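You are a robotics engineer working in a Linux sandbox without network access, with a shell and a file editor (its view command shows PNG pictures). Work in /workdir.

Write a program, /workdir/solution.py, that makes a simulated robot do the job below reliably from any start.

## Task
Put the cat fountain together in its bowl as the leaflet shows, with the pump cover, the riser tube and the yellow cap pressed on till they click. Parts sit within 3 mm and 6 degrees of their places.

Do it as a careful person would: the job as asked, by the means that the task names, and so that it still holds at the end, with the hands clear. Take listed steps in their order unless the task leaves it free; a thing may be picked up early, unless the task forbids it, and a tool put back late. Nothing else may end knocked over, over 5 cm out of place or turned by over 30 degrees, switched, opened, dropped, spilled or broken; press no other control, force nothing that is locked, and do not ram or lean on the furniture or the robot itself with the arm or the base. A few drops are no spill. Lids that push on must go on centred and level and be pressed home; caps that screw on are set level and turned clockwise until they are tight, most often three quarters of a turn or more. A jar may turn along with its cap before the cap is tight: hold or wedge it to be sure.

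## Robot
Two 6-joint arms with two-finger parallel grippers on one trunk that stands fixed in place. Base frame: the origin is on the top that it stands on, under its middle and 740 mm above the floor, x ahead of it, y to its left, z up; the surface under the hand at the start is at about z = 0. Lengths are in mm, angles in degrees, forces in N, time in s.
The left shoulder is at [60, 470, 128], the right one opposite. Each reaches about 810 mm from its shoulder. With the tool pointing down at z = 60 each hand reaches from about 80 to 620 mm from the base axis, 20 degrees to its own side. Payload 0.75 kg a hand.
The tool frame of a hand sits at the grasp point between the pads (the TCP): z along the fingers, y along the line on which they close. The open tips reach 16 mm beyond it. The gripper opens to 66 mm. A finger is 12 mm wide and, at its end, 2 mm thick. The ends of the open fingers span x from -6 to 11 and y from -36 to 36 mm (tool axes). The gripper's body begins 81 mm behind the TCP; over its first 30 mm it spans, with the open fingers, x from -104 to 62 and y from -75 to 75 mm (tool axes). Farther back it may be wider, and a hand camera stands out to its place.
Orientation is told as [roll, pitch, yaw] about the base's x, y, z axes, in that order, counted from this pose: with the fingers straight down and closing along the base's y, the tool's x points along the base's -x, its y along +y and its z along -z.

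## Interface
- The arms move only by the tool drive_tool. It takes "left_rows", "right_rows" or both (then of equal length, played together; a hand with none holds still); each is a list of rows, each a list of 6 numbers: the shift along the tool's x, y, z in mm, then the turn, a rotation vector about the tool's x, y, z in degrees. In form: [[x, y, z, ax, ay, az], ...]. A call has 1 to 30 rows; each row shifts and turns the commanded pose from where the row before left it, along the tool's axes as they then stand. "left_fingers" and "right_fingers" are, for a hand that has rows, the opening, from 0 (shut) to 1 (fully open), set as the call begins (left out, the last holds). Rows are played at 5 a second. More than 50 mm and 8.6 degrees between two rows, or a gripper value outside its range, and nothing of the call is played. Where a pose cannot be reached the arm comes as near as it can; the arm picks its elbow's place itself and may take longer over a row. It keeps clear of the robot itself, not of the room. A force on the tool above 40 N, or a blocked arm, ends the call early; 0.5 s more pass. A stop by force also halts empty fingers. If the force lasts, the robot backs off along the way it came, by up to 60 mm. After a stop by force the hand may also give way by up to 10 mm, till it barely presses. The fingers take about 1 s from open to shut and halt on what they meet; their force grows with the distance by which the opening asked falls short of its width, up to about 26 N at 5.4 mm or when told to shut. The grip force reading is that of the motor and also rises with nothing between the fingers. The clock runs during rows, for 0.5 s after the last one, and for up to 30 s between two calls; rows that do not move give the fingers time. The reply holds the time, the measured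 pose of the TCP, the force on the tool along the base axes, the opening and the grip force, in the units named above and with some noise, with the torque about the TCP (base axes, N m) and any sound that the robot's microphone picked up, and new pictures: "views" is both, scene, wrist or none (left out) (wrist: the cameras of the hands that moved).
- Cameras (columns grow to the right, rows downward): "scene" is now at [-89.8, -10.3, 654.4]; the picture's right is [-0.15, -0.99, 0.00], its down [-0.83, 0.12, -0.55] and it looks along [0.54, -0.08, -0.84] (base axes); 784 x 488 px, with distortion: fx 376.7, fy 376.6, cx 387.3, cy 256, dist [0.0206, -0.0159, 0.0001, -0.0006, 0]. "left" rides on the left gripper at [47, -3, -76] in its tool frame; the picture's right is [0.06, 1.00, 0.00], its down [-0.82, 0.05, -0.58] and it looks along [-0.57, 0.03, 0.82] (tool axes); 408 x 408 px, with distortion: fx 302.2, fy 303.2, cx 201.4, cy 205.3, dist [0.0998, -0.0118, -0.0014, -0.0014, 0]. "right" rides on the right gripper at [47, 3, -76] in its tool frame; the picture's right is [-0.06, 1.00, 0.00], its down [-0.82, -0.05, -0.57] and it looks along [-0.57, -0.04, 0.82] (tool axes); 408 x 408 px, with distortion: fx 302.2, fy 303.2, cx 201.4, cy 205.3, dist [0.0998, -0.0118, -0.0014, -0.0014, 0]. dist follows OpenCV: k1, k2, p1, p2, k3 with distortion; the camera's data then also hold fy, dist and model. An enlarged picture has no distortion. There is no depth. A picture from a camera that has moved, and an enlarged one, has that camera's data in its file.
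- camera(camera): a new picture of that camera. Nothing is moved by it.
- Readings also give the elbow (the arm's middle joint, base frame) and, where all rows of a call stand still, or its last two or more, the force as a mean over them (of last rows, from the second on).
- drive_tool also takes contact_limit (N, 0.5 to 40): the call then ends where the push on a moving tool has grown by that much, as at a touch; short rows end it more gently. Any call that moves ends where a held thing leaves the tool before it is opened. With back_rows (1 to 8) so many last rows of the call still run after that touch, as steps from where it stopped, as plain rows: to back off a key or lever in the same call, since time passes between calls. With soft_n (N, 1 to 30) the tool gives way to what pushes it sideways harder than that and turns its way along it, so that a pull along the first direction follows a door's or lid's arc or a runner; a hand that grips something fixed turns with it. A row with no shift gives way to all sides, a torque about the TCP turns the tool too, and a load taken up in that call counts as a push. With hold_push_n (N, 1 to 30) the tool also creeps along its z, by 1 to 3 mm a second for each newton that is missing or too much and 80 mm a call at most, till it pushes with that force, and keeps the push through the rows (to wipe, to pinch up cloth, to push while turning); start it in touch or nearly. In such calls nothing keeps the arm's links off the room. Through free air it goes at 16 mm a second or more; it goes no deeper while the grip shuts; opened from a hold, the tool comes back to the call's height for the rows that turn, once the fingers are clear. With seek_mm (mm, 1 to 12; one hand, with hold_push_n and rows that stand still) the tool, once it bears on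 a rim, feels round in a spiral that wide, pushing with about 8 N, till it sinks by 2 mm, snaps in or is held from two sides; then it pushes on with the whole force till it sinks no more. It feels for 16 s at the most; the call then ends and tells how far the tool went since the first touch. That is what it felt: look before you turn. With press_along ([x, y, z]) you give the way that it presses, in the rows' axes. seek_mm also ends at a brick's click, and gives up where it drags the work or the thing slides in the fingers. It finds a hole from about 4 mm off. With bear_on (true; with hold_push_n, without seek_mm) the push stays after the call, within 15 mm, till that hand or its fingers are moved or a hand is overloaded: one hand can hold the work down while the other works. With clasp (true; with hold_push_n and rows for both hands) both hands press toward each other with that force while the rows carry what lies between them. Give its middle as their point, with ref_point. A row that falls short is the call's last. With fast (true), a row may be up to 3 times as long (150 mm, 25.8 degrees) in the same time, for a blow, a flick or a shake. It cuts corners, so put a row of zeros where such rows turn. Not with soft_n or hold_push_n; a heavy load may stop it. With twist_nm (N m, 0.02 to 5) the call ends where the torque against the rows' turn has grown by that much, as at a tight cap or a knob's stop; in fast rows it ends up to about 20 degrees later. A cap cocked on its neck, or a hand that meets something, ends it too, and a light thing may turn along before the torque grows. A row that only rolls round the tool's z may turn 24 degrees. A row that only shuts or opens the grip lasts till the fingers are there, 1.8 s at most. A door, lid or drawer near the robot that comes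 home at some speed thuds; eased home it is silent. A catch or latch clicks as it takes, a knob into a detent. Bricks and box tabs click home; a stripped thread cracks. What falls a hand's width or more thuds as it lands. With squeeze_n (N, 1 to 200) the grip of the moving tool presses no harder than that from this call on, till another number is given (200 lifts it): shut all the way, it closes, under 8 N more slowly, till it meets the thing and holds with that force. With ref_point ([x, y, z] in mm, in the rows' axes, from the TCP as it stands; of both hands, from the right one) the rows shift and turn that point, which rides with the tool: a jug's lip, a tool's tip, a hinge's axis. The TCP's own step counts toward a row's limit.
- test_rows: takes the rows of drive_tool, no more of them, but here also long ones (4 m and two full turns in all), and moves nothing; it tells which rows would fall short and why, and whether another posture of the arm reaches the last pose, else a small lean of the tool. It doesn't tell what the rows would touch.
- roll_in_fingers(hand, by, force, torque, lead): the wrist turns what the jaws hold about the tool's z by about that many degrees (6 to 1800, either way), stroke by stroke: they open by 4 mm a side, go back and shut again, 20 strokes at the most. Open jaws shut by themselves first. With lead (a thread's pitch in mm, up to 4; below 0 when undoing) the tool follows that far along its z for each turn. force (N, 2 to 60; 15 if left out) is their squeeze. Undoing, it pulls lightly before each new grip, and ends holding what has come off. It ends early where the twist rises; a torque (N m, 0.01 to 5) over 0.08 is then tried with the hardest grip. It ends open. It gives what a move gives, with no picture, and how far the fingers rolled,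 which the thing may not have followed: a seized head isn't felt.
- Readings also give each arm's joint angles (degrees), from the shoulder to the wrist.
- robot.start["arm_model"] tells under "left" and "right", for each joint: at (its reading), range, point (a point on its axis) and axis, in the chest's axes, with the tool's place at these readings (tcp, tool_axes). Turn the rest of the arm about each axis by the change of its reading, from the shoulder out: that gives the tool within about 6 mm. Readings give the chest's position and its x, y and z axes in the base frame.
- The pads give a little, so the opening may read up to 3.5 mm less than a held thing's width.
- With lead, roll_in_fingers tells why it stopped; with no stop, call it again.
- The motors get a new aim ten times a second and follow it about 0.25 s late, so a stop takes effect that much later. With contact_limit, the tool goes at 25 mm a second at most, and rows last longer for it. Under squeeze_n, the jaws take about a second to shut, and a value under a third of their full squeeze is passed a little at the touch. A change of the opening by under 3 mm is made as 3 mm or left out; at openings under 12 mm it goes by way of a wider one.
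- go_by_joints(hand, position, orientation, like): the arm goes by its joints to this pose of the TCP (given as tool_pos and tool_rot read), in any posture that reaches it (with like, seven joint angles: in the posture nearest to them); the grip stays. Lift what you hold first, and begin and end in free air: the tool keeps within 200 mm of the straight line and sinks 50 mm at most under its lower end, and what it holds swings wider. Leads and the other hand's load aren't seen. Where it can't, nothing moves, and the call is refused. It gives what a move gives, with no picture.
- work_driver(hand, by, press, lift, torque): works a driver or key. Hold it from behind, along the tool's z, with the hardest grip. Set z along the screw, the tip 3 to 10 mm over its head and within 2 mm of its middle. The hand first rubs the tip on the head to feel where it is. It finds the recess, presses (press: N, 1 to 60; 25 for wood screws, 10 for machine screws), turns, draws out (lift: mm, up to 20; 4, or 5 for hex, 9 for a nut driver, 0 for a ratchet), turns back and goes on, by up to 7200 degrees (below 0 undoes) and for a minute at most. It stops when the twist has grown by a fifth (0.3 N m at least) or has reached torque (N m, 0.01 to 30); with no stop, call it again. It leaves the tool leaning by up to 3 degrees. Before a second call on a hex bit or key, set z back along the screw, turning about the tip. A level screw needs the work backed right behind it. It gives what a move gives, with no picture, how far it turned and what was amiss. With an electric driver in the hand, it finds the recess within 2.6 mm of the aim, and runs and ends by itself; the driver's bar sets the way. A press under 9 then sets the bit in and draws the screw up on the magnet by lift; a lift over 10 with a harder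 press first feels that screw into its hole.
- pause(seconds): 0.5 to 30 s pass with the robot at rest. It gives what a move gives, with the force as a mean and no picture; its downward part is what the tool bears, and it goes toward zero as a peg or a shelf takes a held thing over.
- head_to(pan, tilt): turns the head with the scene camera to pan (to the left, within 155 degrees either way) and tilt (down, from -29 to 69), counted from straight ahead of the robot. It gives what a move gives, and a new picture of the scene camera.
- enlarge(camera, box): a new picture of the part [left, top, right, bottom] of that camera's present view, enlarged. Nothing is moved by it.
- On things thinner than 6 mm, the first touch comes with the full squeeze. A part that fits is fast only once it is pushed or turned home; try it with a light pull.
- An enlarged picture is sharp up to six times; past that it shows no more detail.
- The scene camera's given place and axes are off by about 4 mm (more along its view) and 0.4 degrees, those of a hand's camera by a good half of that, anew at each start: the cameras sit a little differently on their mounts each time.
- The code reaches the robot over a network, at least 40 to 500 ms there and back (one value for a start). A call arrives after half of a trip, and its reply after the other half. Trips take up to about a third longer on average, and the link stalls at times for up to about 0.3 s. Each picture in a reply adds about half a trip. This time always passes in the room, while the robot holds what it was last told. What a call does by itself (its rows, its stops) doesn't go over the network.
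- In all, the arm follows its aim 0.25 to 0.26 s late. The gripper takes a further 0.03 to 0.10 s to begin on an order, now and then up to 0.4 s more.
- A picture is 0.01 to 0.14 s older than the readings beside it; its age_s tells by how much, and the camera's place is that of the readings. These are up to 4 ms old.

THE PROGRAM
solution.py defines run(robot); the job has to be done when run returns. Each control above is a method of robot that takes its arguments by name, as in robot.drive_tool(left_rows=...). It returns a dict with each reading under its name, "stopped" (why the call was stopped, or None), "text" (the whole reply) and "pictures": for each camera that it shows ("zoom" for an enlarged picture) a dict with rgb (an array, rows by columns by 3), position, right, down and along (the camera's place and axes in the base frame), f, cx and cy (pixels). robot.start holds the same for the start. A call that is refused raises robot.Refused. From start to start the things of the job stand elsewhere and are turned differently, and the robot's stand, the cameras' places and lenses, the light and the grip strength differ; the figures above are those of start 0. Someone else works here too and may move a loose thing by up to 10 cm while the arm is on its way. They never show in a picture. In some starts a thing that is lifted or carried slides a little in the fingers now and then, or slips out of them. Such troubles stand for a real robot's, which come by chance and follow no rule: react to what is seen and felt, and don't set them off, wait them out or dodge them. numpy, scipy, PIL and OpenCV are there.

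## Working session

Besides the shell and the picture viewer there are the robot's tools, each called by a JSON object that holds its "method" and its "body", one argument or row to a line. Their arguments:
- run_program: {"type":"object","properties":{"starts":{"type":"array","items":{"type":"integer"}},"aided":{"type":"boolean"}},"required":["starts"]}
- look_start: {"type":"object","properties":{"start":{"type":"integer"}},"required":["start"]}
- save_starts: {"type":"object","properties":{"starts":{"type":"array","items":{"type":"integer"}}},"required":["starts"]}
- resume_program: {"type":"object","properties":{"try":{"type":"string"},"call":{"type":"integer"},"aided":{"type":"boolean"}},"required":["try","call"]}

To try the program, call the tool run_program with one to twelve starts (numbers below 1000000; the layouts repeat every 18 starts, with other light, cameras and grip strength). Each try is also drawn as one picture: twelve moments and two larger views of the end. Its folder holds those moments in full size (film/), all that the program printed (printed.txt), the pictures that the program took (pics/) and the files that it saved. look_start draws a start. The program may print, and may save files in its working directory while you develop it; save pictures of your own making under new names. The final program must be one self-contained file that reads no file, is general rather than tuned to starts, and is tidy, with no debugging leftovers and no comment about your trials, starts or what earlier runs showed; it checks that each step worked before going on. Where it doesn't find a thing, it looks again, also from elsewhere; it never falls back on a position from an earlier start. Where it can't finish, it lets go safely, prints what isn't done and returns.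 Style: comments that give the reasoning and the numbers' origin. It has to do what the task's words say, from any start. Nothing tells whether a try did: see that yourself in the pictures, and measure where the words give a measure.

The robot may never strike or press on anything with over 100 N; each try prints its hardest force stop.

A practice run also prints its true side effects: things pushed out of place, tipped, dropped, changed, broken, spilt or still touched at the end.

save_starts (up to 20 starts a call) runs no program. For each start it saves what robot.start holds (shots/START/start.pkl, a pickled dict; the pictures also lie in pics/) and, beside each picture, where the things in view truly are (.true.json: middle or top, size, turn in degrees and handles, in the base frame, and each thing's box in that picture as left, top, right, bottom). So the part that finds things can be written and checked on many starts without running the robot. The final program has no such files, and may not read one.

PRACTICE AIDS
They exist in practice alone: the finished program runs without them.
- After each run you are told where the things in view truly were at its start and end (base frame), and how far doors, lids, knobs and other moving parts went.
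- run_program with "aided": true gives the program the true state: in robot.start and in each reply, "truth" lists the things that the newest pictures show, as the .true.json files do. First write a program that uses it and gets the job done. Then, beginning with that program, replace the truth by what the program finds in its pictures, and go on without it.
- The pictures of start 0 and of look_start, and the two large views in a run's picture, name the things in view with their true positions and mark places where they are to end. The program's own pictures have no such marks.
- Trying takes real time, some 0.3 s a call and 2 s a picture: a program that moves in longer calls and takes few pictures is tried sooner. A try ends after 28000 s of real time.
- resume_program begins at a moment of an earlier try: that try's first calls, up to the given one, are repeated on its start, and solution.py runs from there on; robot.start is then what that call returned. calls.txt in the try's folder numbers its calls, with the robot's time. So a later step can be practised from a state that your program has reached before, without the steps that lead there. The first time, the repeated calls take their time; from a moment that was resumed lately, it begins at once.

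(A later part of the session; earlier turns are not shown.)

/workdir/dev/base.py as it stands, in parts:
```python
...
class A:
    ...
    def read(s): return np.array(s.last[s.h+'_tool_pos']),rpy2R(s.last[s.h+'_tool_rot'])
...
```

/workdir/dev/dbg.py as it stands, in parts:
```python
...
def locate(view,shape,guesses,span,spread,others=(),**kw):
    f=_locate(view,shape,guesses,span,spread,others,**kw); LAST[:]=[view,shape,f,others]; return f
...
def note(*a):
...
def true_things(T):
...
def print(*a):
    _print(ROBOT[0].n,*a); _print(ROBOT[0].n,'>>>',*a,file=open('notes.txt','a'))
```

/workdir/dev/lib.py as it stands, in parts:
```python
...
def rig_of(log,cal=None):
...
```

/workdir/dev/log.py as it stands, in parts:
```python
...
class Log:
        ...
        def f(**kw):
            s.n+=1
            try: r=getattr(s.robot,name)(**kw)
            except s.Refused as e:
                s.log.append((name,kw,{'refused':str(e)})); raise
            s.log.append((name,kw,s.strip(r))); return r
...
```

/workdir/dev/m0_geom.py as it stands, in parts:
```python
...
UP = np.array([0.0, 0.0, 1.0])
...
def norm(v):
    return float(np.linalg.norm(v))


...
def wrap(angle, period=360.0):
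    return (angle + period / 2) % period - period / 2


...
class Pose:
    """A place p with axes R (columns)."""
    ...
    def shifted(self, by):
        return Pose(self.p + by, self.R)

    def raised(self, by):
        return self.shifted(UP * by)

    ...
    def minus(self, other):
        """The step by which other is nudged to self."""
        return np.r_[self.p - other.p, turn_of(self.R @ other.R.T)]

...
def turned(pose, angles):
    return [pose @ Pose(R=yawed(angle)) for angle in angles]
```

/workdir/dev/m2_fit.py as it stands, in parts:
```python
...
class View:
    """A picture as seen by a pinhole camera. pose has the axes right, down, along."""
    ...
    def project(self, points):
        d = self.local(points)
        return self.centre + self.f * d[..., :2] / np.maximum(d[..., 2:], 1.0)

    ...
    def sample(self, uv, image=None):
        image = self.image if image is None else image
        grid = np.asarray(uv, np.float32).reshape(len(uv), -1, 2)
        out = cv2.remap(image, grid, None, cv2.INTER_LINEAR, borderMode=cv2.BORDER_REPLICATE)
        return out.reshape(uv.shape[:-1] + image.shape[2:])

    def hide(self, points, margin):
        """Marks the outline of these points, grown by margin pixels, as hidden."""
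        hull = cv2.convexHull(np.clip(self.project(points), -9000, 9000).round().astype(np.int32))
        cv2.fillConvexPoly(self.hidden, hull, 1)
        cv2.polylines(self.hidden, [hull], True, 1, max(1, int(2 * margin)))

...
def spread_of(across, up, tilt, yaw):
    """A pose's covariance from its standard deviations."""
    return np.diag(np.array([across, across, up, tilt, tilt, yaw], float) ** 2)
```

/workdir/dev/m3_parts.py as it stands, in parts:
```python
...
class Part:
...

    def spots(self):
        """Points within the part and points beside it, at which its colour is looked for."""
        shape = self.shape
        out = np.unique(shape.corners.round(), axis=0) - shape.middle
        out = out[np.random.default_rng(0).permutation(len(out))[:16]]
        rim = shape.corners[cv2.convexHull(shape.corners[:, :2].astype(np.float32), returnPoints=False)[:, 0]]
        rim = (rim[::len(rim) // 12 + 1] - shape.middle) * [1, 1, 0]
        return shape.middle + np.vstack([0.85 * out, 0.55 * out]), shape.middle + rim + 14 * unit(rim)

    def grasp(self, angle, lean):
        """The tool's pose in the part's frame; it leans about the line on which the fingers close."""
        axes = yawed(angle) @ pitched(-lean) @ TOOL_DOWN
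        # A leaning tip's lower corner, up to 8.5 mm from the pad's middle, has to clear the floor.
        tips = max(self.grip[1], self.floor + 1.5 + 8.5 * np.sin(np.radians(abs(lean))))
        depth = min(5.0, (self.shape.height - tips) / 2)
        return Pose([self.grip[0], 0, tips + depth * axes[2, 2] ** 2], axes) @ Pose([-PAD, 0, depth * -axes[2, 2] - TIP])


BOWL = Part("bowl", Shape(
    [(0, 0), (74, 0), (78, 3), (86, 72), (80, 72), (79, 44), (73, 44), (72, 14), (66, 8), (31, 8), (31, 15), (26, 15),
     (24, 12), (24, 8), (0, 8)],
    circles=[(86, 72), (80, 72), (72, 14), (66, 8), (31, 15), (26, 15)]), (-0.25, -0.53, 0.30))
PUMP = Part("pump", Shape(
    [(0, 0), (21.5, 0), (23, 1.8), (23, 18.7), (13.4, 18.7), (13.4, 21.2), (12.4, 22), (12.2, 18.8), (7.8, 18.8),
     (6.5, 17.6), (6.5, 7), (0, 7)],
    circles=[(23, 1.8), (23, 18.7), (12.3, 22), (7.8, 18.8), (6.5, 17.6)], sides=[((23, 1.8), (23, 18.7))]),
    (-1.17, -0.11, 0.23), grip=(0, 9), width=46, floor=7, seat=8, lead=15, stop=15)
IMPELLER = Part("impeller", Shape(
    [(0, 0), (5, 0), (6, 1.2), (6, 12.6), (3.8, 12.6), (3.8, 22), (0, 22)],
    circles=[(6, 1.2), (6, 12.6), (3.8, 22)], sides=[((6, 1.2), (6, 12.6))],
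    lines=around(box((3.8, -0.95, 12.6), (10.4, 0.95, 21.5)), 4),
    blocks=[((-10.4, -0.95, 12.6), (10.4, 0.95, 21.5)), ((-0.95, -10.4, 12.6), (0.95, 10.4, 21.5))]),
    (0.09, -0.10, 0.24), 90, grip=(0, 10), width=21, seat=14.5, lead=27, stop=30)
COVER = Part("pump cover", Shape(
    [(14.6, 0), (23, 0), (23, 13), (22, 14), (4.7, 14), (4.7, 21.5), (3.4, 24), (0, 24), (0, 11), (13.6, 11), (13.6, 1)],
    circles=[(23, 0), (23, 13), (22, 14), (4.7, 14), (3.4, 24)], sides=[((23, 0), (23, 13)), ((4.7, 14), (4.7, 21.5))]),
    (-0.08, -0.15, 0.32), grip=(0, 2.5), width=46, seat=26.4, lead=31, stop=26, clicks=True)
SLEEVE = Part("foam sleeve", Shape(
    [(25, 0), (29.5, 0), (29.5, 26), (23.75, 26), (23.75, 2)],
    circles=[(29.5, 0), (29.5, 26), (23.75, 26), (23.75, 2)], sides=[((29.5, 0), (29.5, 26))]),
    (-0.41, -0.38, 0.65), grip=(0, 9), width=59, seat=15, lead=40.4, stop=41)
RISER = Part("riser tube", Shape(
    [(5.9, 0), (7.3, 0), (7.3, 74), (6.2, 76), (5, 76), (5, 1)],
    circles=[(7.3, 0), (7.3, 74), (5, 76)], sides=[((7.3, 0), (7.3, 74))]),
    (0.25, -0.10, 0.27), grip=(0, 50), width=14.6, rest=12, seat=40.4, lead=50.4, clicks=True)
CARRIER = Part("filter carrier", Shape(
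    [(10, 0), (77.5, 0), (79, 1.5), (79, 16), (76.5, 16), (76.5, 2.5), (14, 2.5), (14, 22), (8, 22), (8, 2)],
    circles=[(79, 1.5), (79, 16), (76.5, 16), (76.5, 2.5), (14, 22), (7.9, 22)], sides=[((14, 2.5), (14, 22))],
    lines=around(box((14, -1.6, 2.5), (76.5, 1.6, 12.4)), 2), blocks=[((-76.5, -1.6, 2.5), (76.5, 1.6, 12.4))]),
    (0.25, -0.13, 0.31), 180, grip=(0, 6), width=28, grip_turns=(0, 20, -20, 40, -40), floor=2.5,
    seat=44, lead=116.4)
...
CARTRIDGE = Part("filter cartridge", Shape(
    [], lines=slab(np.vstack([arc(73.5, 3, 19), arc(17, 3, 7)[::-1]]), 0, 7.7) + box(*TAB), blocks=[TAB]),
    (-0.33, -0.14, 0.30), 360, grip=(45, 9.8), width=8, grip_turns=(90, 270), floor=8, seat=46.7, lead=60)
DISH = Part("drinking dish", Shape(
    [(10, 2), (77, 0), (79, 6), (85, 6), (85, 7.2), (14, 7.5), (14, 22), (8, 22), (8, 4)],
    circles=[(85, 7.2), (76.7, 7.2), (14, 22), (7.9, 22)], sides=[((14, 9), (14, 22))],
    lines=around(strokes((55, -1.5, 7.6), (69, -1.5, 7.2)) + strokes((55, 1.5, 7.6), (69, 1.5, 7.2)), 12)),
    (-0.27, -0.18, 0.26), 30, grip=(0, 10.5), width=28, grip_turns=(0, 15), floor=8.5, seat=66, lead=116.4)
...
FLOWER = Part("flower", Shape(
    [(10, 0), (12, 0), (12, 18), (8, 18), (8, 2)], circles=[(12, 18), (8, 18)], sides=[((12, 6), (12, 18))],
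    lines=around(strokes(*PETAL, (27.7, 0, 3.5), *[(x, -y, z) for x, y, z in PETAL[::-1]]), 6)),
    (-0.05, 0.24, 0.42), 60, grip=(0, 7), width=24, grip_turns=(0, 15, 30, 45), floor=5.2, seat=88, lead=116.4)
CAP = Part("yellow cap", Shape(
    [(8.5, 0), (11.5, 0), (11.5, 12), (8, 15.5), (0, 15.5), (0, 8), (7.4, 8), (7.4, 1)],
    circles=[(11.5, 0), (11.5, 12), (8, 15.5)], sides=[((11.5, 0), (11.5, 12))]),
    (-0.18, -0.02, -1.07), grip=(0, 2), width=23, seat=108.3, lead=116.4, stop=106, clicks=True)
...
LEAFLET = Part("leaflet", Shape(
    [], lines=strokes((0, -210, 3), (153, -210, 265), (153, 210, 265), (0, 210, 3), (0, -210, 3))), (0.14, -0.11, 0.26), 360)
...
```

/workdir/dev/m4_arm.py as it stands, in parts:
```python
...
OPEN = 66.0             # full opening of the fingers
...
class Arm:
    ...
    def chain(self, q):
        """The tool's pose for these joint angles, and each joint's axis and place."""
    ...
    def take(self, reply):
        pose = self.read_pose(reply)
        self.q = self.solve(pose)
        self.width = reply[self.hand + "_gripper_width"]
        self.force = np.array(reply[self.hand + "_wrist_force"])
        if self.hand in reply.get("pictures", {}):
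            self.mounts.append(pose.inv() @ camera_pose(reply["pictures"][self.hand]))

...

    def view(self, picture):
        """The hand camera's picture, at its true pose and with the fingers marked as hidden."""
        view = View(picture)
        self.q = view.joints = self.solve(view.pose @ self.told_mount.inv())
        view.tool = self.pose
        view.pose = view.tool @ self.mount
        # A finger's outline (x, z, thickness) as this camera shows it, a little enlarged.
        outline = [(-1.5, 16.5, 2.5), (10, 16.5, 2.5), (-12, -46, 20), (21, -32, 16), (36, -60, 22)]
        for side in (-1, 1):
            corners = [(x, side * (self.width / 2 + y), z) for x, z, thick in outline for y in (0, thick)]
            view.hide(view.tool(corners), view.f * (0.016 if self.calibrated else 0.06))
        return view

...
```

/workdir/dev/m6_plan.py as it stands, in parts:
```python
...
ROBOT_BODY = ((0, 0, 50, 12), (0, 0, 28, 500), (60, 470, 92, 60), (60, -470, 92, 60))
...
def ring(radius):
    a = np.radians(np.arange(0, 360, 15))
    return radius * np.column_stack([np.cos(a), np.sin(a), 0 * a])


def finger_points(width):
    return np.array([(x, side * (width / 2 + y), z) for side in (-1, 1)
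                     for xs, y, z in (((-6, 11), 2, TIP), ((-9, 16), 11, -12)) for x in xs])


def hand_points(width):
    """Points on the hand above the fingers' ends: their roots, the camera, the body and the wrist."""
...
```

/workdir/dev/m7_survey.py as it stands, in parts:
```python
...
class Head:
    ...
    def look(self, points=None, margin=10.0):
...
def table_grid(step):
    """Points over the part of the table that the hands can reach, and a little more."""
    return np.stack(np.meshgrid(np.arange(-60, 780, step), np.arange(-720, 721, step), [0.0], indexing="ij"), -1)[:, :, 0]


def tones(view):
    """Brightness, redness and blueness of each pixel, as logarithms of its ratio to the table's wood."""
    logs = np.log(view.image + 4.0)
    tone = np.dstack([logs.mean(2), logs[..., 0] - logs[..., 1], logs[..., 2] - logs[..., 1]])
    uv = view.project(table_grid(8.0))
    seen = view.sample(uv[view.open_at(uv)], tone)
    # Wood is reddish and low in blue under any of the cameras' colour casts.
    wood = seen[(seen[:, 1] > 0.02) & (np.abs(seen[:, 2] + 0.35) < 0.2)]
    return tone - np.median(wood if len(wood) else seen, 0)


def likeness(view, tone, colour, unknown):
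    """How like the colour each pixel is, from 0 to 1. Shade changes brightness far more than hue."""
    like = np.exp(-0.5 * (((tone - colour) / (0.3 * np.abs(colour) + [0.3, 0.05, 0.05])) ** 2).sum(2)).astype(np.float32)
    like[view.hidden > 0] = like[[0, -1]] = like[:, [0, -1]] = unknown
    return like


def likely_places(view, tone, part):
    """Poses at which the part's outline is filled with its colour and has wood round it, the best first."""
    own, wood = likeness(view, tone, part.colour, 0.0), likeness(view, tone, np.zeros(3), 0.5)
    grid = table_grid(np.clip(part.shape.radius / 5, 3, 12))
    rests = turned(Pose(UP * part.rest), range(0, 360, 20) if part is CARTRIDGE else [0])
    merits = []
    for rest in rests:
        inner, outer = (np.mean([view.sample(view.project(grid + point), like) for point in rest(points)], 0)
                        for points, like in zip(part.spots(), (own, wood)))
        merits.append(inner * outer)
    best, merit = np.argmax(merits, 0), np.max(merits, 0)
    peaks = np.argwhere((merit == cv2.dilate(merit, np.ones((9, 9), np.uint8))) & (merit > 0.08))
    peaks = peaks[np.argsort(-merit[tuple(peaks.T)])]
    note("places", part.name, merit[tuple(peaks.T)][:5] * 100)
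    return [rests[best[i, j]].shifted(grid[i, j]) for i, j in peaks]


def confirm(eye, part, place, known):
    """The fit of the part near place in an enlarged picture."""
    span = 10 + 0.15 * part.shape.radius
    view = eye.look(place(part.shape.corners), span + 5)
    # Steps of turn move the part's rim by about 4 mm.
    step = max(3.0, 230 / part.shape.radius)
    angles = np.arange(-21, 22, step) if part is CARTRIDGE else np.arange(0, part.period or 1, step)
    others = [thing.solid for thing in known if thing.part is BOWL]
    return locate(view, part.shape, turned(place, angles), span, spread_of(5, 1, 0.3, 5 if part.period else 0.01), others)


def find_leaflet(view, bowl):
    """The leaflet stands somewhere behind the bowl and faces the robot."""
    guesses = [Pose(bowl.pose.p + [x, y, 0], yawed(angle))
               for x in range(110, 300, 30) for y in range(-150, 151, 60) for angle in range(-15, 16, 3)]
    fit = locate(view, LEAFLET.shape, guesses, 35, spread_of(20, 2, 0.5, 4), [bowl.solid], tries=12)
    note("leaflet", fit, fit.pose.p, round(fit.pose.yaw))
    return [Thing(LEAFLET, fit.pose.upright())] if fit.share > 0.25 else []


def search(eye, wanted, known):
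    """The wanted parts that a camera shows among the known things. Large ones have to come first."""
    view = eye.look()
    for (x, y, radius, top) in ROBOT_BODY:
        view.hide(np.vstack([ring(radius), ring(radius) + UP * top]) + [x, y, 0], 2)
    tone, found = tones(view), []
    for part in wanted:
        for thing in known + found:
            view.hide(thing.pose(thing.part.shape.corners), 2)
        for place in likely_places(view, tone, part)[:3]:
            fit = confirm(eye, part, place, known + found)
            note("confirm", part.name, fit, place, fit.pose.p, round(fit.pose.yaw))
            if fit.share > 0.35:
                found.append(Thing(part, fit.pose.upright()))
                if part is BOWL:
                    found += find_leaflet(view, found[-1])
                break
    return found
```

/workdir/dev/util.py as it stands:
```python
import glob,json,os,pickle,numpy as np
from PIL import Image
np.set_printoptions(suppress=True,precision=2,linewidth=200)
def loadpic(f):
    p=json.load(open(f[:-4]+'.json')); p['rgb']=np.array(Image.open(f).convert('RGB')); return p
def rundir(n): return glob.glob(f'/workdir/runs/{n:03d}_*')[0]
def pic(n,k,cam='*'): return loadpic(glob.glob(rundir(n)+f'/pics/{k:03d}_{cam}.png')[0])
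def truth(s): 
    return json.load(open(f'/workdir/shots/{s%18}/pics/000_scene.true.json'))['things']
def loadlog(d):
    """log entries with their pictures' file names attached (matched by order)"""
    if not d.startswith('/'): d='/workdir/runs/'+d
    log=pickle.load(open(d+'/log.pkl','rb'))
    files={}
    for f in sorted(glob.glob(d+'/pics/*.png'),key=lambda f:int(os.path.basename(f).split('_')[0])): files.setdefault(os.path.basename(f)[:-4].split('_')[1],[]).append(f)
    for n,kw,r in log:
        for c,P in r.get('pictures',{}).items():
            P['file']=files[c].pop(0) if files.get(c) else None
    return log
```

```bash
cd /workdir/runs; cut -c1-120 024_start16/notes.txt; grep -v places 024_start9/notes.txt | sed 's/d\[[^]]*\]//'; grep -v places 024_start5/notes.txt| sed 's/d\[[^]]*\]//'
```

```text
3 places bowl [22.9 22.4]
4 confirm bowl 0.21/610 d[-29.6 7.3 0.1 0. 0.2 -0. ] [ 366.4 -100.7 0.1] 0
5 confirm bowl 0.15/601 d[-28.2 24.6 -0.5 0.6 0.7 -0. ] [ 319.8 -287.4 -0.5] 0
5 places filter carrier [57.1 46.4 33.3 28.6 24.2]
6 confirm filter carrier 0.51/742 d[-2.3 6.6 -1.9 -0.9 -0.6 92.9] [405.7 114.6 -1.9] 93
6 places drinking dish [74.2 48.4 42.2 21.7 16.7]
7 confirm drinking dish 0.63/522 d[ 2.9 1.1 -0.7 -0.3 -0.1 7.1] [ 362.9 -322.9 -0.7] 7
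7 places filter cartridge [72.1 61.9 25.1 24.9 24.7]
8 confirm filter cartridge 0.65/367 d[ 2.2 5.8 -4. -0.1 0.1 -14.9] [386.2 353.8 -4. ] -15
8 places filter cartridge [61.9 25.1 24.9 24.7 21.3]
9 confirm filter cartridge 0.44/261 d[ 3.9 -1. -0.2 -0.1 -0.2 -14.6] [ 555.9 -553. -0.2] -135
9 places foam sleeve [16.7]
10 confirm foam sleeve 0.95/363 d[ -6. -11.5 -2.8 -0.2 0.1 -0. ] [99.2 70.9 -2.8] 0
10 places pump [48.2 36.4 34.4 32.1 31.8]
11 confirm pump 0.12/195 d[ 14.9 -19.4 -0. 0. -0. 0. ] [ 539.1 -688.8 -0. ] 0
12 confirm pump 0.09/258 d[ 1.2 2.3 -0.1 0.1 0. -0. ] [ -49.6 -432.5 -0.1] 0
13 confirm pump 0.09/268 d[-9.9 -5. 0.1 0. -0. 0. ] [ 86.5 -637.6 0.1] 0
13 places pump cover [67. 37.5 25.7 25.1 24.4]
14 confirm pump cover 0.75/274 d[-3.9 -0.8 -0.9 -0. 0.1 -0. ] [ 152.3 -228.6 -0.9] 0
14 places flower [48.1]
15 confirm flower 0.91/193 d[ 6.8 3.8 -0.1 -0.2 0.2 33.2] [ 356.8 -494.6 -0.1] 33
15 places yellow cap []
15 places riser tube [51.2 34.6 27.8 24.1 24. ]
16 confirm riser tube 0.88/145 d[-5.8 -3.5 0.3 -0. -0.3 0. ] [264.2 173.5 12.3] 0
16 places impeller [28.6 22.7 22.3 21.9 21.5]
17 confirm impeller 0.21/128 d[ 4. -3.7 -0. 0. 0.1 64.5] [550. 23.3 -0. ] 64
18 confirm impeller 0.07/161 d[ 11.9 -14.8 -0. 0. -0. 61.1] [ 74.9 -347.8 -0. ] 61
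19 confirm impeller 0.30/126 d[-3.2 -1.9 -0.1 0. -0.1 88.6] [ 575.8 -379.9 -0.1] 89
4 confirm bowl 0.20/607  [ 307.6 -228.1 -2.7] 0
5 confirm bowl 0.13/607  [378.6 -84.2 0.5] 0
6 confirm bowl 0.10/599  [ 382.8 -189.1 0.4] 0
7 confirm filter carrier 0.59/723  [382.3 131. 3.3] 92
8 confirm drinking dish 0.62/522  [ 347.2 -252. 5.2] 2
9 confirm filter cartridge 0.71/327  [ 413.3 -438.8 1.8] -68
10 confirm filter cartridge 0.41/342  [412.5 269.1 1. ] 80
11 confirm foam sleeve 0.94/362  [ 33.6 101.4 3.5] 0
12 confirm pump 0.11/185  [ 526.8 -676.1 -0. ] 0
13 confirm pump 0.10/289  [ -51.1 -445. -0.1] 0
14 confirm pump 0.09/291  [-51.5 428.8 -0. ] 0
15 confirm pump cover 0.76/235  [ 289.2 -391.3 3.2] 0
16 confirm flower 0.53/165  [451.4 -65. 0.3] -2
17 confirm yellow cap 0.83/88  [389.1 443.5 0.4] 0
18 confirm riser tube 0.79/141  [227.2 217. 13.5] 0
19 confirm impeller 0.69/148  [149.7 362. 0.4] 31
4 confirm bowl 0.21/601  [ 386.7 -110.5 2.4] 0
5 confirm bowl 0.17/599  [ 381.4 -297.2 -1.9] 0
6 confirm filter carrier 0.24/746  [396.1 120.4 0.3] 105
7 confirm filter carrier 0.15/744  [538.1 180.4 -0.8] 91
8 confirm filter carrier 0.16/651  [ 301.5 -550.2 -0.5] 125
9 confirm drinking dish 0.60/549  [ 424.9 -329.1 5.3] -1
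10 confirm filter cartridge 0.65/350  [ 306.4 -559.8 1.7] 35
11 confirm filter cartridge 0.33/374  [530.9 281. 2.2] 78
12 confirm filter cartridge 0.15/332  [554.2 362.7 -0.2] -81
13 confirm filter cartridge 0.05/360  [457.6 669. 0.1] -105
14 confirm pump 0.66/277  [ 217.8 -172.5 0.3] 0
15 confirm pump cover 0.74/306  [ 155.9 -291.2 2.8] 0
16 confirm flower 0.76/178  [ 599.5 -351.3 1.8] -5
17 confirm yellow cap 0.79/119  [235.7 384. 0.7] 0
18 confirm riser tube 0.76/165  [244.1 151.8 13.7] 0
19 confirm impeller 0.62/145  [368.4 261.2 0.4] -3
```

View /workdir/runs/024_start16/fits0.jpg

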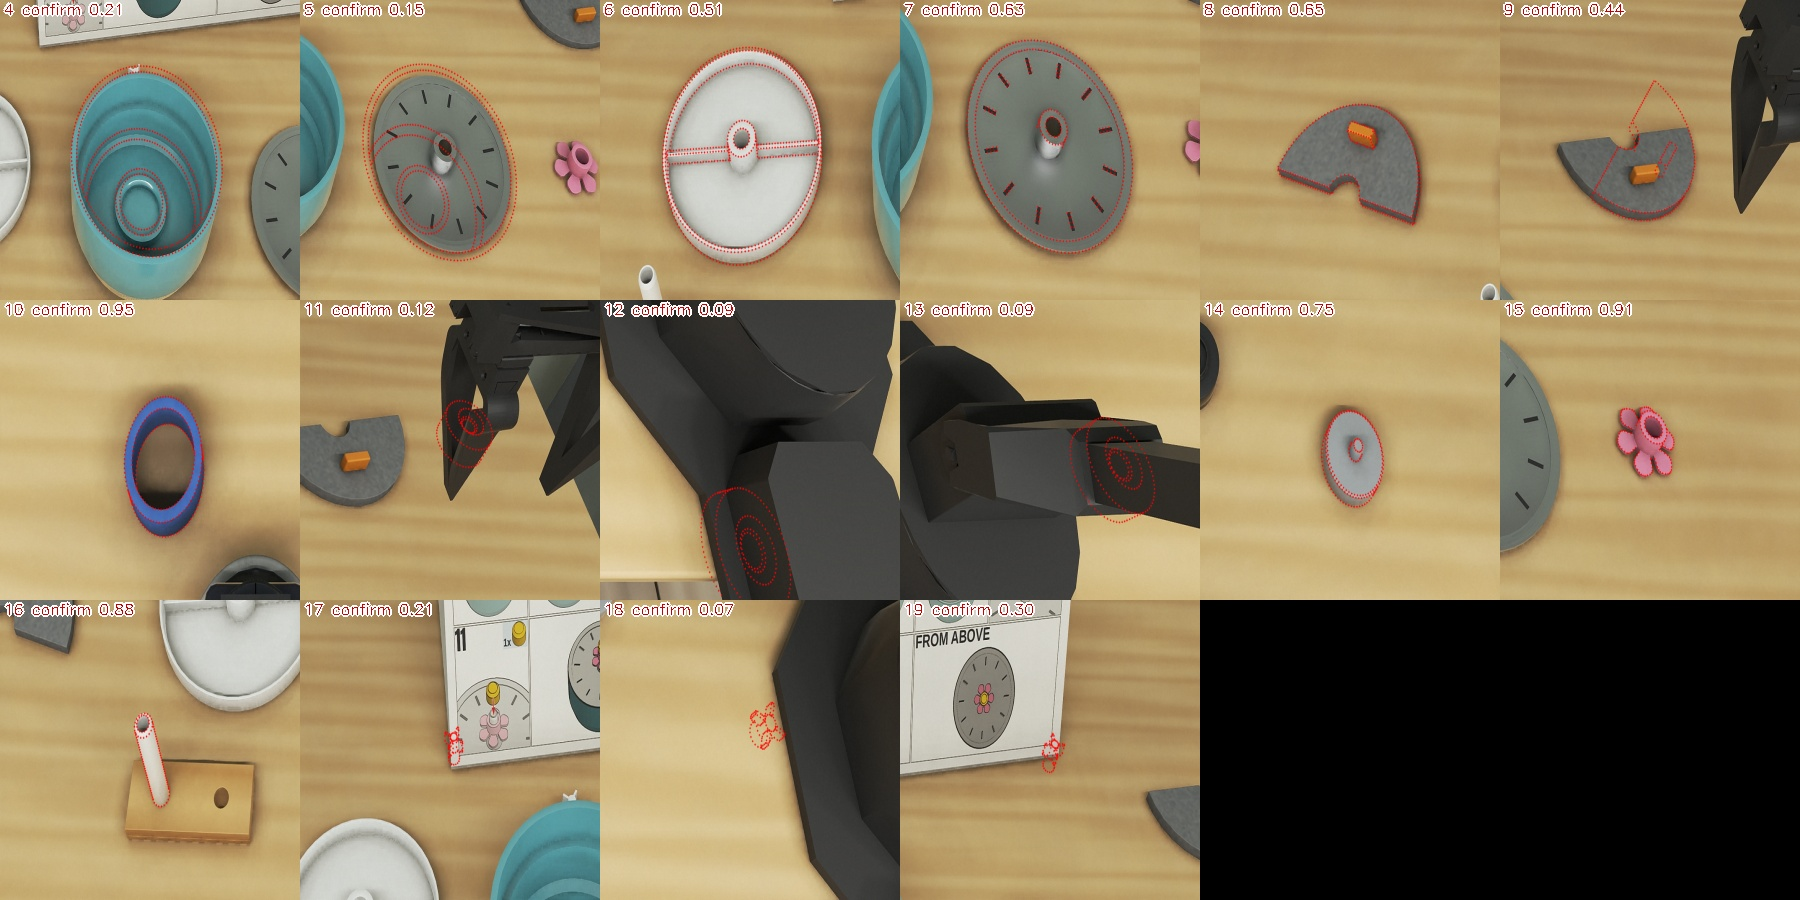

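```bash
cd /workdir/dev; python3 - <<'E'
s=open('m3_parts.py').read()
a=s.index('    def spots(self):'); b=s.index('    def grasp(')
s=s[:a]+s[b:]
open('m3_parts.py','w').write(s)
s=open('m7_survey.py').read()
a=s.index('def likely_places'); b=s.index('def find_leaflet')
s=s[:a]+'''def likely_places(view, tone, part):
    """Poses at which the part's outline is filled with its colour and has wood round it, the best first."""
    own, wood = likeness(view, tone, part.colour, 0.0), likeness(view, tone, np.zeros(3), 0.4)
    shape = part.shape
    grid = table_grid(np.clip(shape.radius / 6, 3, 10))
    rests = [pose @ Pose(-shape.middle * [1, 1, 0])
             for pose in turned(Pose(UP * part.rest), range(0, 360, 20) if part is CARTRIDGE else [0])]
    chance = np.random.default_rng(0)
    merits = []
    for rest in rests:
        corners = rest(shape.corners)
        spots = np.einsum("ij,ijk->ik", chance.dirichlet([1, 1], 40), chance.choice(corners, (40, 2)))
        inner = np.mean([view.sample(view.project(grid + spot), own) for spot in spots], 0)
        outer = []
        for way in ring(1.0)[::2]:
            # The outline is made by the part's foot on the near side and by its top on the far side.
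            near, far = (corners[np.argmax(corners @ (way + UP * slant))] for slant in (-0.5, 0.5))
            edge = np.where(((grid - view.pose.p) @ way > 0)[..., None], far, near)
            outer.append(view.sample(view.project(grid + edge + 9 * way), wood))
        merits.append(inner * np.mean(outer, 0))
    best, merit = np.argmax(merits, 0), np.max(merits, 0)
    peaks = np.argwhere((merit == cv2.dilate(merit, np.ones((9, 9), np.uint8))) & (merit > 0.08))
    peaks = peaks[np.argsort(-merit[tuple(peaks.T)])]
    note("places", part.name, merit[tuple(peaks.T)][:5] * 100)
    return [rests[best[i, j]].shifted(grid[i, j]) for i, j in peaks]


def confirm(eye, part, place, known):
    """The fit of the part near place in an enlarged picture."""
    shape = part.shape
    view = eye.look(place(shape.corners), 15 + shape.radius)
    # Steps of turn move the part's rim by about 4 mm.
    step = max(4.0, 230 / shape.radius)
    angles = np.arange(-40, 41, step) if part is CARTRIDGE else np.arange(0, part.period or 1, step)
    guesses = [pose.raised(up) @ Pose(-shape.middle) for pose in turned(place @ Pose(shape.middle), angles) for up in (-4, 0, 4)]
    others = [thing.solid for thing in known if thing.part is BOWL]
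    return locate(view, shape, guesses, 10 + 0.15 * shape.radius, spread_of(5, 3, 0.3, 5 if part.period else 0.01), others, tries=8)


'''+s[b:]
s=s.replace('''    tone, found = tones(view), []''','''    for arm in eye.rig.arms:
        if arm is not eye:
            for piece in arm.pieces():
                view.hide(piece, 2)
    tone, found = tones(view), []''')
s=s.replace("logs[..., 2] - logs[..., 1]])\n","np.maximum(logs[..., 2] - logs[..., 1], -1.4)])\n")
open('m7_survey.py','w').write(s)
s=open('m4_arm.py').read()
s=s.replace('''    def view(self, picture):''','''    def pieces(self):
        """Points that span the motor behind the shoulder, the upper arm, the forearm and the hand."""
        tool, _, (_, shoulder, elbow, wrist, _, _) = self.chain(self.q + self.offsets)
        cube = np.array([(x, y, z) for x in (-45, 45) for y in (-45, 45) for z in (-45, 45)])
        links = [np.vstack([a + cube, b + cube]) for a, b in ((shoulder - [130, 0, 80], shoulder), (shoulder, elbow), (elbow, wrist))]
        return links + [tool(np.vstack([hand_points(OPEN), finger_points(OPEN)]))]

    def view(self, picture):''')
open('m4_arm.py','w').write(s)
E
cat > s2.py <<'E'
from lib import *
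import lib,sys
exec(open('dbg.py').read().split('_print=print')[0])
lib.note=lambda *a:None
res={}; ims=[]
for r in sys.argv[1:]:
    log=loadlog(r); rig=rig_of(log); rep=[x for x in log if x[0]=='head_to'][0][2]
    for a in rig.arms: a.take(rep)
    v=View(loadpic(rep['pictures']['scene']['file'])); T=true_things(truth(int(r.split('start')[1])))
    for (x, y, radius, top) in ROBOT_BODY: v.hide(np.vstack([ring(radius), ring(radius) + UP * top]) + [x, y, 0], 2)
    for a in rig.arms:
        for p in a.pieces(): v.hide(p,2)
    tone=tones(v); im=v.rgb.copy(); im[v.hidden>0,2]=160; ims.append(im)
    for part in (BOWL,LEAFLET,CARRIER,DISH,CARTRIDGE,SLEEVE,PUMP,COVER,FLOWER,CAP,RISER,IMPELLER):
        if part is LEAFLET:
            t0=[t for t in T if t.part is LEAFLET][0]; f=[]; lib.note=lambda *a:f.extend(a); find_leaflet(v,[t for t in T if t.part is BOWL][0]); res.setdefault('leaflet',[]).append('%.2f %s'%(f[1].share,f[1].pose.minus(t0.pose)[[0,1,5]].round()))
        else:
            M=[]; lib.note=lambda *a:M.extend(a[2]); L=likely_places(v,tone,part)
            for t in T:
                if t.part is part:
                    d=[norm(p(part.shape.middle)-t.pose(part.shape.middle)) for p in L[:5]]; k=next((k for k,x in enumerate(d) if x<25),None)
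                    res.setdefault(part.name,[]).append('- %s'%v.sample(v.project(t.pose([part.shape.middle*[1,1,1.8]+[part.shape.radius*.7,0,0]])),tone)[0] if k is None else '%d:%d/%d d%d%s'%(k,M[k],(M+[0,0])[1+(part is CARTRIDGE)],d[k],' y%d'%wrap(L[k].yaw-t.pose.yaw) if part is CARTRIDGE else ''))
        for t in T:
            if t.part is part: v.hide(t.pose(part.shape.corners),3)
for k,r in res.items(): print(k,' | '.join(r))
grid(ims[:2],cols=1)
E
time python3 s2.py 024_start16 024_start9 024_start5 020_start0 020_start1 020_start2
```

```text
bowl - [-0.45 -0.72  0.42] | - [-0.48 -0.71  0.44] | - [-0.47 -0.7   0.41] | - [-0.54 -0.71  0.42] | - [-0.46 -0.74  0.42] | - [-0.5  -0.68  0.42]
leaflet 0.92 [ 4.  1. -1.] | 0.93 [ 3. -4. -1.] | 0.86 [ 5. -1. -1.] | 0.85 [ 6. -3.  1.] | 0.86 [-5. -3. -1.] | 0.87 [ 4. -7. -1.]
filter carrier 0:47/20 d17 | 0:49/13 d8 | - [ 0.14 -0.13  0.32] | 0:52/24 d5 | 0:67/20 d5 | 0:54/19 d10
drinking dish 0:66/30 d3 | 0:56/32 d5 | 0:69/29 d7 | 0:69/29 d4 | 0:68/34 d7 | 0:70/31 d8
filter cartridge - [-0.08  0.03  0.  ] | 0:59/31 d15 y-25 | - [-0.05  0.03 -0.03] | 1:55/26 d4 y1 | 0:57/39 d19 y45 | - [-0.04  0.01 -0.02] | 1:56/55 d11 y-1 | - [ 0.    0.02 -0.03] | 0:64/30 d24 y48 | 1:58/30 d11 y3 | 1:60/37 d22 y-29 | 0:64/37 d12 y-2
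foam sleeve 0:14/0 d6 | 0:12/12 d6 | - [-0.34 -0.4   0.76] | 0:18/8 d9 | 0:11/8 d8 | 0:15/10 d11
pump - [-1.14 -0.2   0.36] | 3:25/26 d14 | 0:42/32 d1 | 0:42/35 d2 | 0:30/28 d1 | 0:33/30 d6
pump cover 0:67/25 d3 | 0:64/29 d12 | 0:73/24 d5 | 0:79/24 d4 | 0:73/29 d5 | 0:33/33 d5
flower 0:45/0 d1 | 0:14/0 d23 | 0:26/0 d9 | 0:45/0 d7 | 0:27/0 d4 | 0:44/0 d7
yellow cap - [-0.12 -0.04 -0.9 ] | 0:39/0 d4 | 0:51/0 d14 | - [-0.08 -0.   -0.49] | 0:56/0 d7 | 0:63/0 d9
riser tube 0:43/29 d9 | 0:40/26 d6 | 0:45/31 d14 | 1:27/27 d11 | 0:45/18 d1 | 0:43/19 d12
impeller - [ 0.13 -0.24  0.32] | 0:45/22 d4 | 0:60/24 d13 | 0:63/23 d7 | - [ 0.34 -0.12  0.32] | 0:33/25 d10
real	0m19.962s
user	0m19.990s
sys	0m0.377s
```

```bash
cd /workdir/dev; cat > s3.py <<'E'
from lib import *
import sys
log=loadlog(sys.argv[1]); rep=[x for x in log if x[0]=='head_to'][0][2]
v=View(loadpic(rep['pictures']['scene']['file'])); tone=tones(v)
g=lambda m:np.repeat((np.clip(m,0,1)*255).astype(np.uint8)[...,None],3,2)
grid([v.rgb,g(likeness(v,tone,np.zeros(3),0)),g(tone[...,1]+.5),g(tone[...,2]+.5)],cols=2)
E
python3 s3.py 024_start16
```

```text
(no output)
```

View /workdir/pics/a.png

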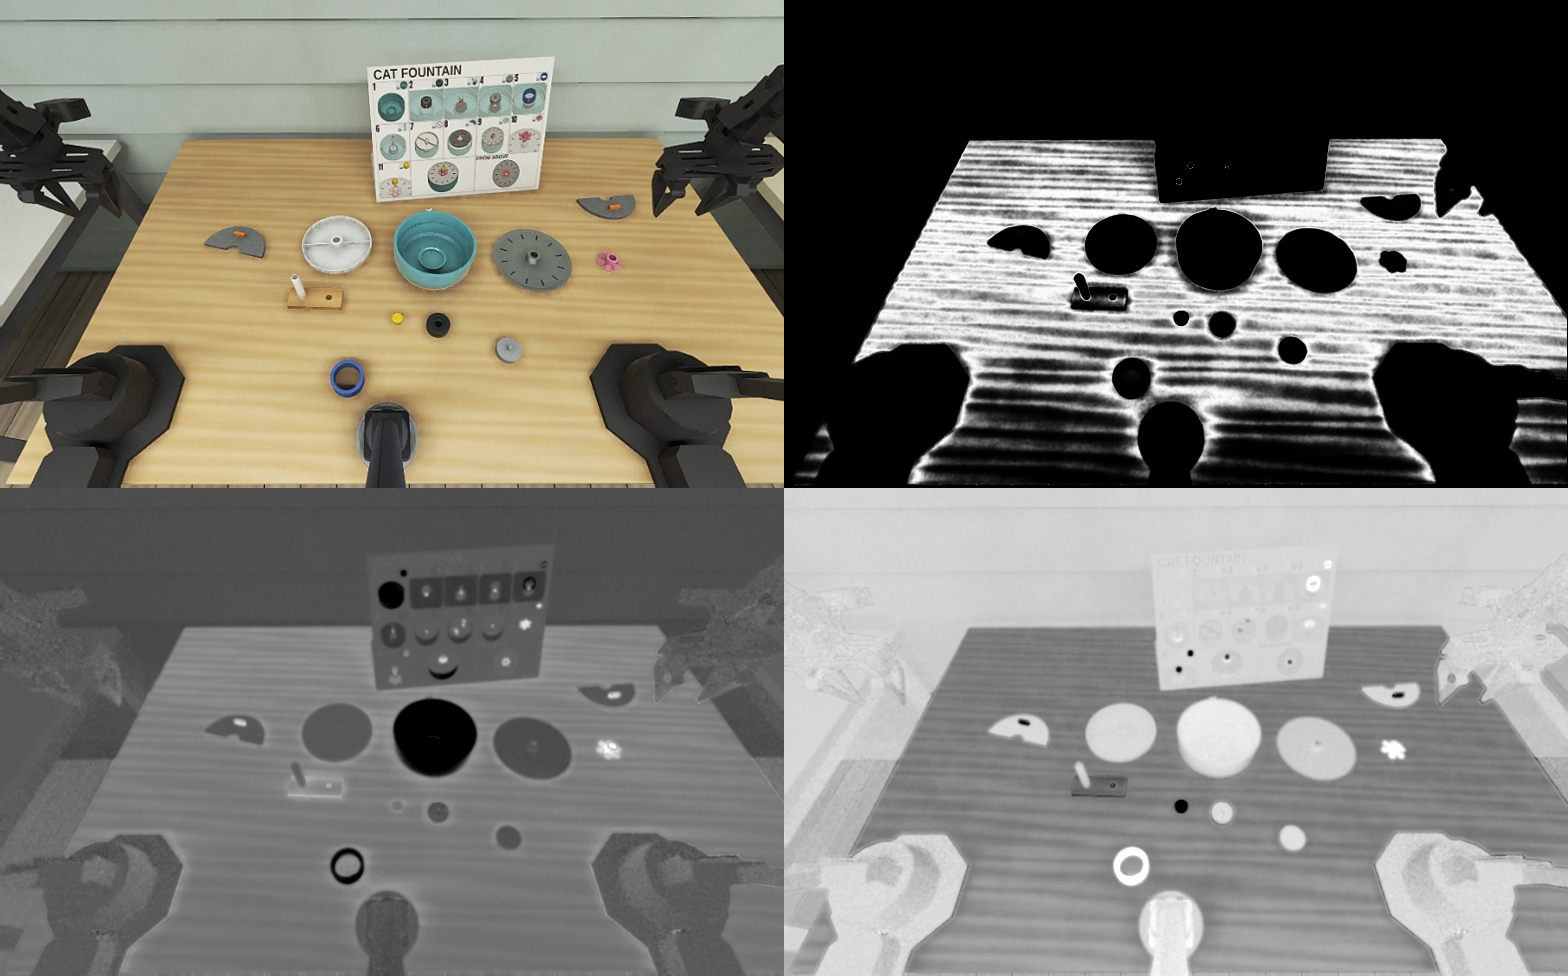

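```bash
cd /workdir/dev; python3 - <<'E'
s=open('m7_survey.py').read()
a=s.index('def likeness'); b=s.index('def likely_places')
s=s[:a]+'''def likeness(view, off, unknown):
    """From 1 for pixels whose tone is well within its tolerance (off < 1) to 0."""
    like = (1 / (1 + (off ** 2).sum(2) ** 2)).astype(np.float32)
    like[view.hidden > 0] = like[[0, -1]] = like[:, [0, -1]] = unknown
    return like


'''+s[b:]
s=s.replace('''    own, wood = likeness(view, tone, part.colour, 0.0), likeness(view, tone, np.zeros(3), 0.4)
''','''    # Shade changes brightness far more than hue; wood looks paler where it is lit more.
    own = likeness(view, (tone - part.colour) / (0.4 * np.abs(part.colour) + [0.35, 0.06, 0.06]), 0.0)
    wood = likeness(view, (tone - tone[..., :1].clip(-0.1, 0.3) * [0, -0.2, 0.35]) / [0.7, 0.13, 0.14], 0.4)
''')
s=s.replace("np.arange(-720, 721, step)","np.arange(-660, 661, step)").replace("UP * top])","UP * min(top, 80)])")
open('m7_survey.py','w').write(s)
s=open('m3_parts.py').read()
s=s.replace('(-0.25, -0.53, 0.30)','(-0.35, -0.62, 0.36)').replace('(-1.17, -0.11, 0.23)','(-1.17, -0.13, 0.27)')
open('m3_parts.py','w').write(s)
E
sed -i 's/UP \* top\]/UP * min(top,80)]/' s2.py
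time python3 s2.py 024_start16 024_start9 024_start5 020_start0 020_start1 020_start2
```

```text
bowl 0:82/17 d0 | 0:56/18 d10 | 0:56/12 d8 | 0:82/13 d6 | 0:75/15 d2 | 0:84/16 d5
leaflet 0.92 [ 4.  1. -1.] | 0.93 [ 3. -4. -1.] | 0.86 [ 5. -1. -1.] | 0.85 [ 6. -3.  1.] | 0.86 [-5. -3. -1.] | 0.87 [ 4. -7. -1.]
filter carrier 0:84/26 d8 | 0:83/24 d9 | 0:90/35 d9 | 0:89/38 d5 | 0:91/28 d5 | 0:91/25 d12
drinking dish 0:93/43 d3 | 0:84/44 d5 | 0:95/45 d7 | 0:95/42 d4 | 0:91/44 d7 | 0:93/44 d8
filter cartridge - [-0.08  0.03  0.  ] | 1:73/45 d15 y-25 | - [-0.05  0.03 -0.03] | 0:82/35 d4 y1 | 0:76/50 d8 y5 | 1:75/50 d17 y9 | 0:77/48 d11 y-1 | - [-0.    0.02 -0.03] | 1:75/42 d10 y8 | 0:76/42 d11 y3 | 1:73/39 d2 y-169 | 0:78/39 d12 y-2
foam sleeve 0:32/21 d4 | 0:27/20 d9 | 0:44/8 d3 | 0:45/23 d3 | 0:35/9 d8 | 0:34/8 d3
pump 0:62/47 d7 | 0:62/38 d9 | 0:80/52 d13 | 0:77/55 d2 | 0:81/37 d3 | 0:77/54 d10
pump cover 0:89/35 d4 | 0:86/39 d13 | 0:95/35 d4 | 0:96/35 d4 | 0:95/39 d4 | 0:84/42 d5
flower 0:64/0 d1 | 0:19/0 d23 | 0:63/0 d9 | 0:65/0 d3 | 0:68/0 d4 | 0:69/0 d7
yellow cap 0:87/0 d2 | 0:71/0 d4 | 0:69/0 d14 | 0:81/0 d7 | 0:76/0 d7 | 0:84/0 d12
riser tube 0:81/67 d4 | 0:73/66 d2 | 0:83/65 d14 | 0:63/62 d5 | 0:77/64 d5 | 0:78/61 d9
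impeller - [ 0.12 -0.24  0.32] | 0:71/67 d3 | 0:79/63 d13 | 0:82/61 d7 | 0:73/63 d1 | 2:62/63 d10
real	0m18.057s
user	0m18.394s
sys	0m0.282s
```

```bash
cd /workdir/dev; python3 - <<'E'
s=open('m7_survey.py').read()
a=s.index('        outer = []'); b=s.index('    best, merit =')
s=s[:a]+'''        outline = []
        for way in ring(1.0)[::2]:
            # The outline is made by the part's foot on the near side and by its top on the far side.
            near, far = (corners[np.argmax(corners @ (way + UP * slant))] for slant in (-0.5, 0.5))
            outline.append(grid + 9 * way + np.where(((grid - view.pose.p) @ way > 0)[..., None], far, near))
        outline = [a + (b - a) * share for a, b in zip(outline, np.roll(outline, 1, 0))
                   for share in np.linspace(0, 1, int(np.abs(b - a).mean() / 12) + 1, endpoint=False)]
        merits.append(inner * np.mean([view.sample(view.project(spot), wood) for spot in outline], 0) ** 2)
'''+s[b:]
s=s.replace('merit > 0.08','merit > 0.05')
open('m7_survey.py','w').write(s)
E
time python3 s2.py 024_start16 024_start9 024_start5 020_start0 020_start1 020_start2
```

```text
bowl 0:62/17 d0 | 0:31/17 d9 | 0:32/12 d8 | 0:56/13 d6 | 0:53/14 d8 | 0:53/15 d5
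leaflet 0.92 [ 4.  1. -1.] | 0.93 [ 3. -4. -1.] | 0.86 [ 5. -1. -1.] | 0.85 [ 6. -3.  1.] | 0.86 [-5. -3. -1.] | 0.87 [ 4. -7. -1.]
filter carrier 0:64/26 d7 | 0:61/23 d9 | 0:74/25 d9 | 0:81/29 d5 | 0:78/27 d5 | 0:77/21 d12
drinking dish 0:82/39 d3 | 0:62/44 d5 | 0:87/45 d7 | 0:83/39 d4 | 0:81/44 d7 | 0:86/44 d8
filter cartridge - [-0.08  0.03  0.  ] | 0:68/35 d3 y-4 | - [-0.05  0.03 -0.03] | 0:79/35 d4 y1 | 0:74/38 d8 y5 | 1:61/38 d17 y9 | 0:74/56 d11 y-1 | 2:56/56 d21 y34 | 1:67/37 d10 y8 | 0:75/37 d11 y3 | 1:68/29 d12 y-9 | 0:77/29 d12 y-2
foam sleeve 0:31/15 d4 | 0:25/15 d5 | 0:43/17 d3 | 0:45/16 d3 | 0:33/16 d8 | 0:33/16 d10
pump 0:61/33 d8 | 0:59/28 d5 | 0:79/37 d10 | 0:75/40 d2 | 0:80/27 d3 | 0:76/37 d10
pump cover 0:89/32 d4 | 0:86/34 d13 | 0:95/30 d4 | 0:96/25 d4 | 0:95/35 d4 | 0:83/25 d5
flower 0:61/0 d1 | 0:10/0 d9 | 0:52/0 d9 | 0:64/0 d3 | 0:66/0 d4 | 0:69/0 d7
yellow cap 0:87/0 d2 | 0:69/0 d4 | 0:69/0 d14 | 0:80/0 d7 | 0:76/0 d7 | 0:83/0 d12
riser tube 0:75/64 d6 | 0:64/63 d2 | 0:80/59 d14 | - [ 0.35 -0.12  0.32] | 0:70/58 d5 | 0:71/59 d9
impeller - [ 0.12 -0.24  0.32] | 0:71/65 d3 | 0:79/59 d13 | 0:82/55 d7 | 0:73/58 d1 | - [ 0.11 -0.05  0.2 ]
real	0m23.032s
user	0m22.912s
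sys	0m0.765s
```

```bash
cd /workdir/dev; sed -i "s|^            for t in T:\$|            if part in (CARTRIDGE,RISER,IMPELLER) and '-v' in os.environ.get('V',''): print(r,part.name,[(int(m),p(part.shape.middle).round()[:2].tolist(),round(p.yaw)) for m,p in zip(M,L[:4])],[(t.pose(part.shape.middle).round()[:2].tolist(),round(t.pose.yaw)) for t in T if t.part is part])\n            for t in T:|" s2.py; V=-v python3 s2.py 024_start16 020_start0 | head -6
```

```text
024_start16 filter cartridge [(68, [420.0, 340.0], -20), (60, [520.0, -520.0], 0), (35, [160.0, -230.0], 80), (18, [600.0, 610.0], 0)] [([515.0, -556.0], -174), ([421.0, 343.0], -15)]
024_start16 riser tube [(75, [270.0, 177.0], 0), (64, [-33.0, -273.0], 0), (63, [-30.0, -249.0], 0), (63, [-18.0, -111.0], 0)] [([264.0, 174.0], -92)]
024_start16 impeller [(66, [-30.0, -282.0], 0), (64, [-27.0, -237.0], 0), (63, [-27.0, 99.0], 0), (63, [-18.0, -147.0], 0)] [([492.0, -103.0], 59)]
020_start0 filter cartridge [(74, [490.0, -560.0], 100), (56, [380.0, 300.0], -40), (56, [370.0, 360.0], 40), (44, [290.0, -400.0], 80)] [([481.0, -553.0], 101), ([372.0, 339.0], 6)]
020_start0 riser tube [(57, [-15.0, -120.0], 0), (56, [-18.0, -156.0], 0), (54, [-27.0, 81.0], 0), (54, [-24.0, -213.0], 0)] [([271.0, 227.0], -82)]
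020_start0 impeller [(82, [198.0, -213.0], 0), (55, [-15.0, 297.0], 0), (55, [9.0, 210.0], 0), (54, [9.0, 183.0], 0)] [([191.0, -210.0], 10)]
```

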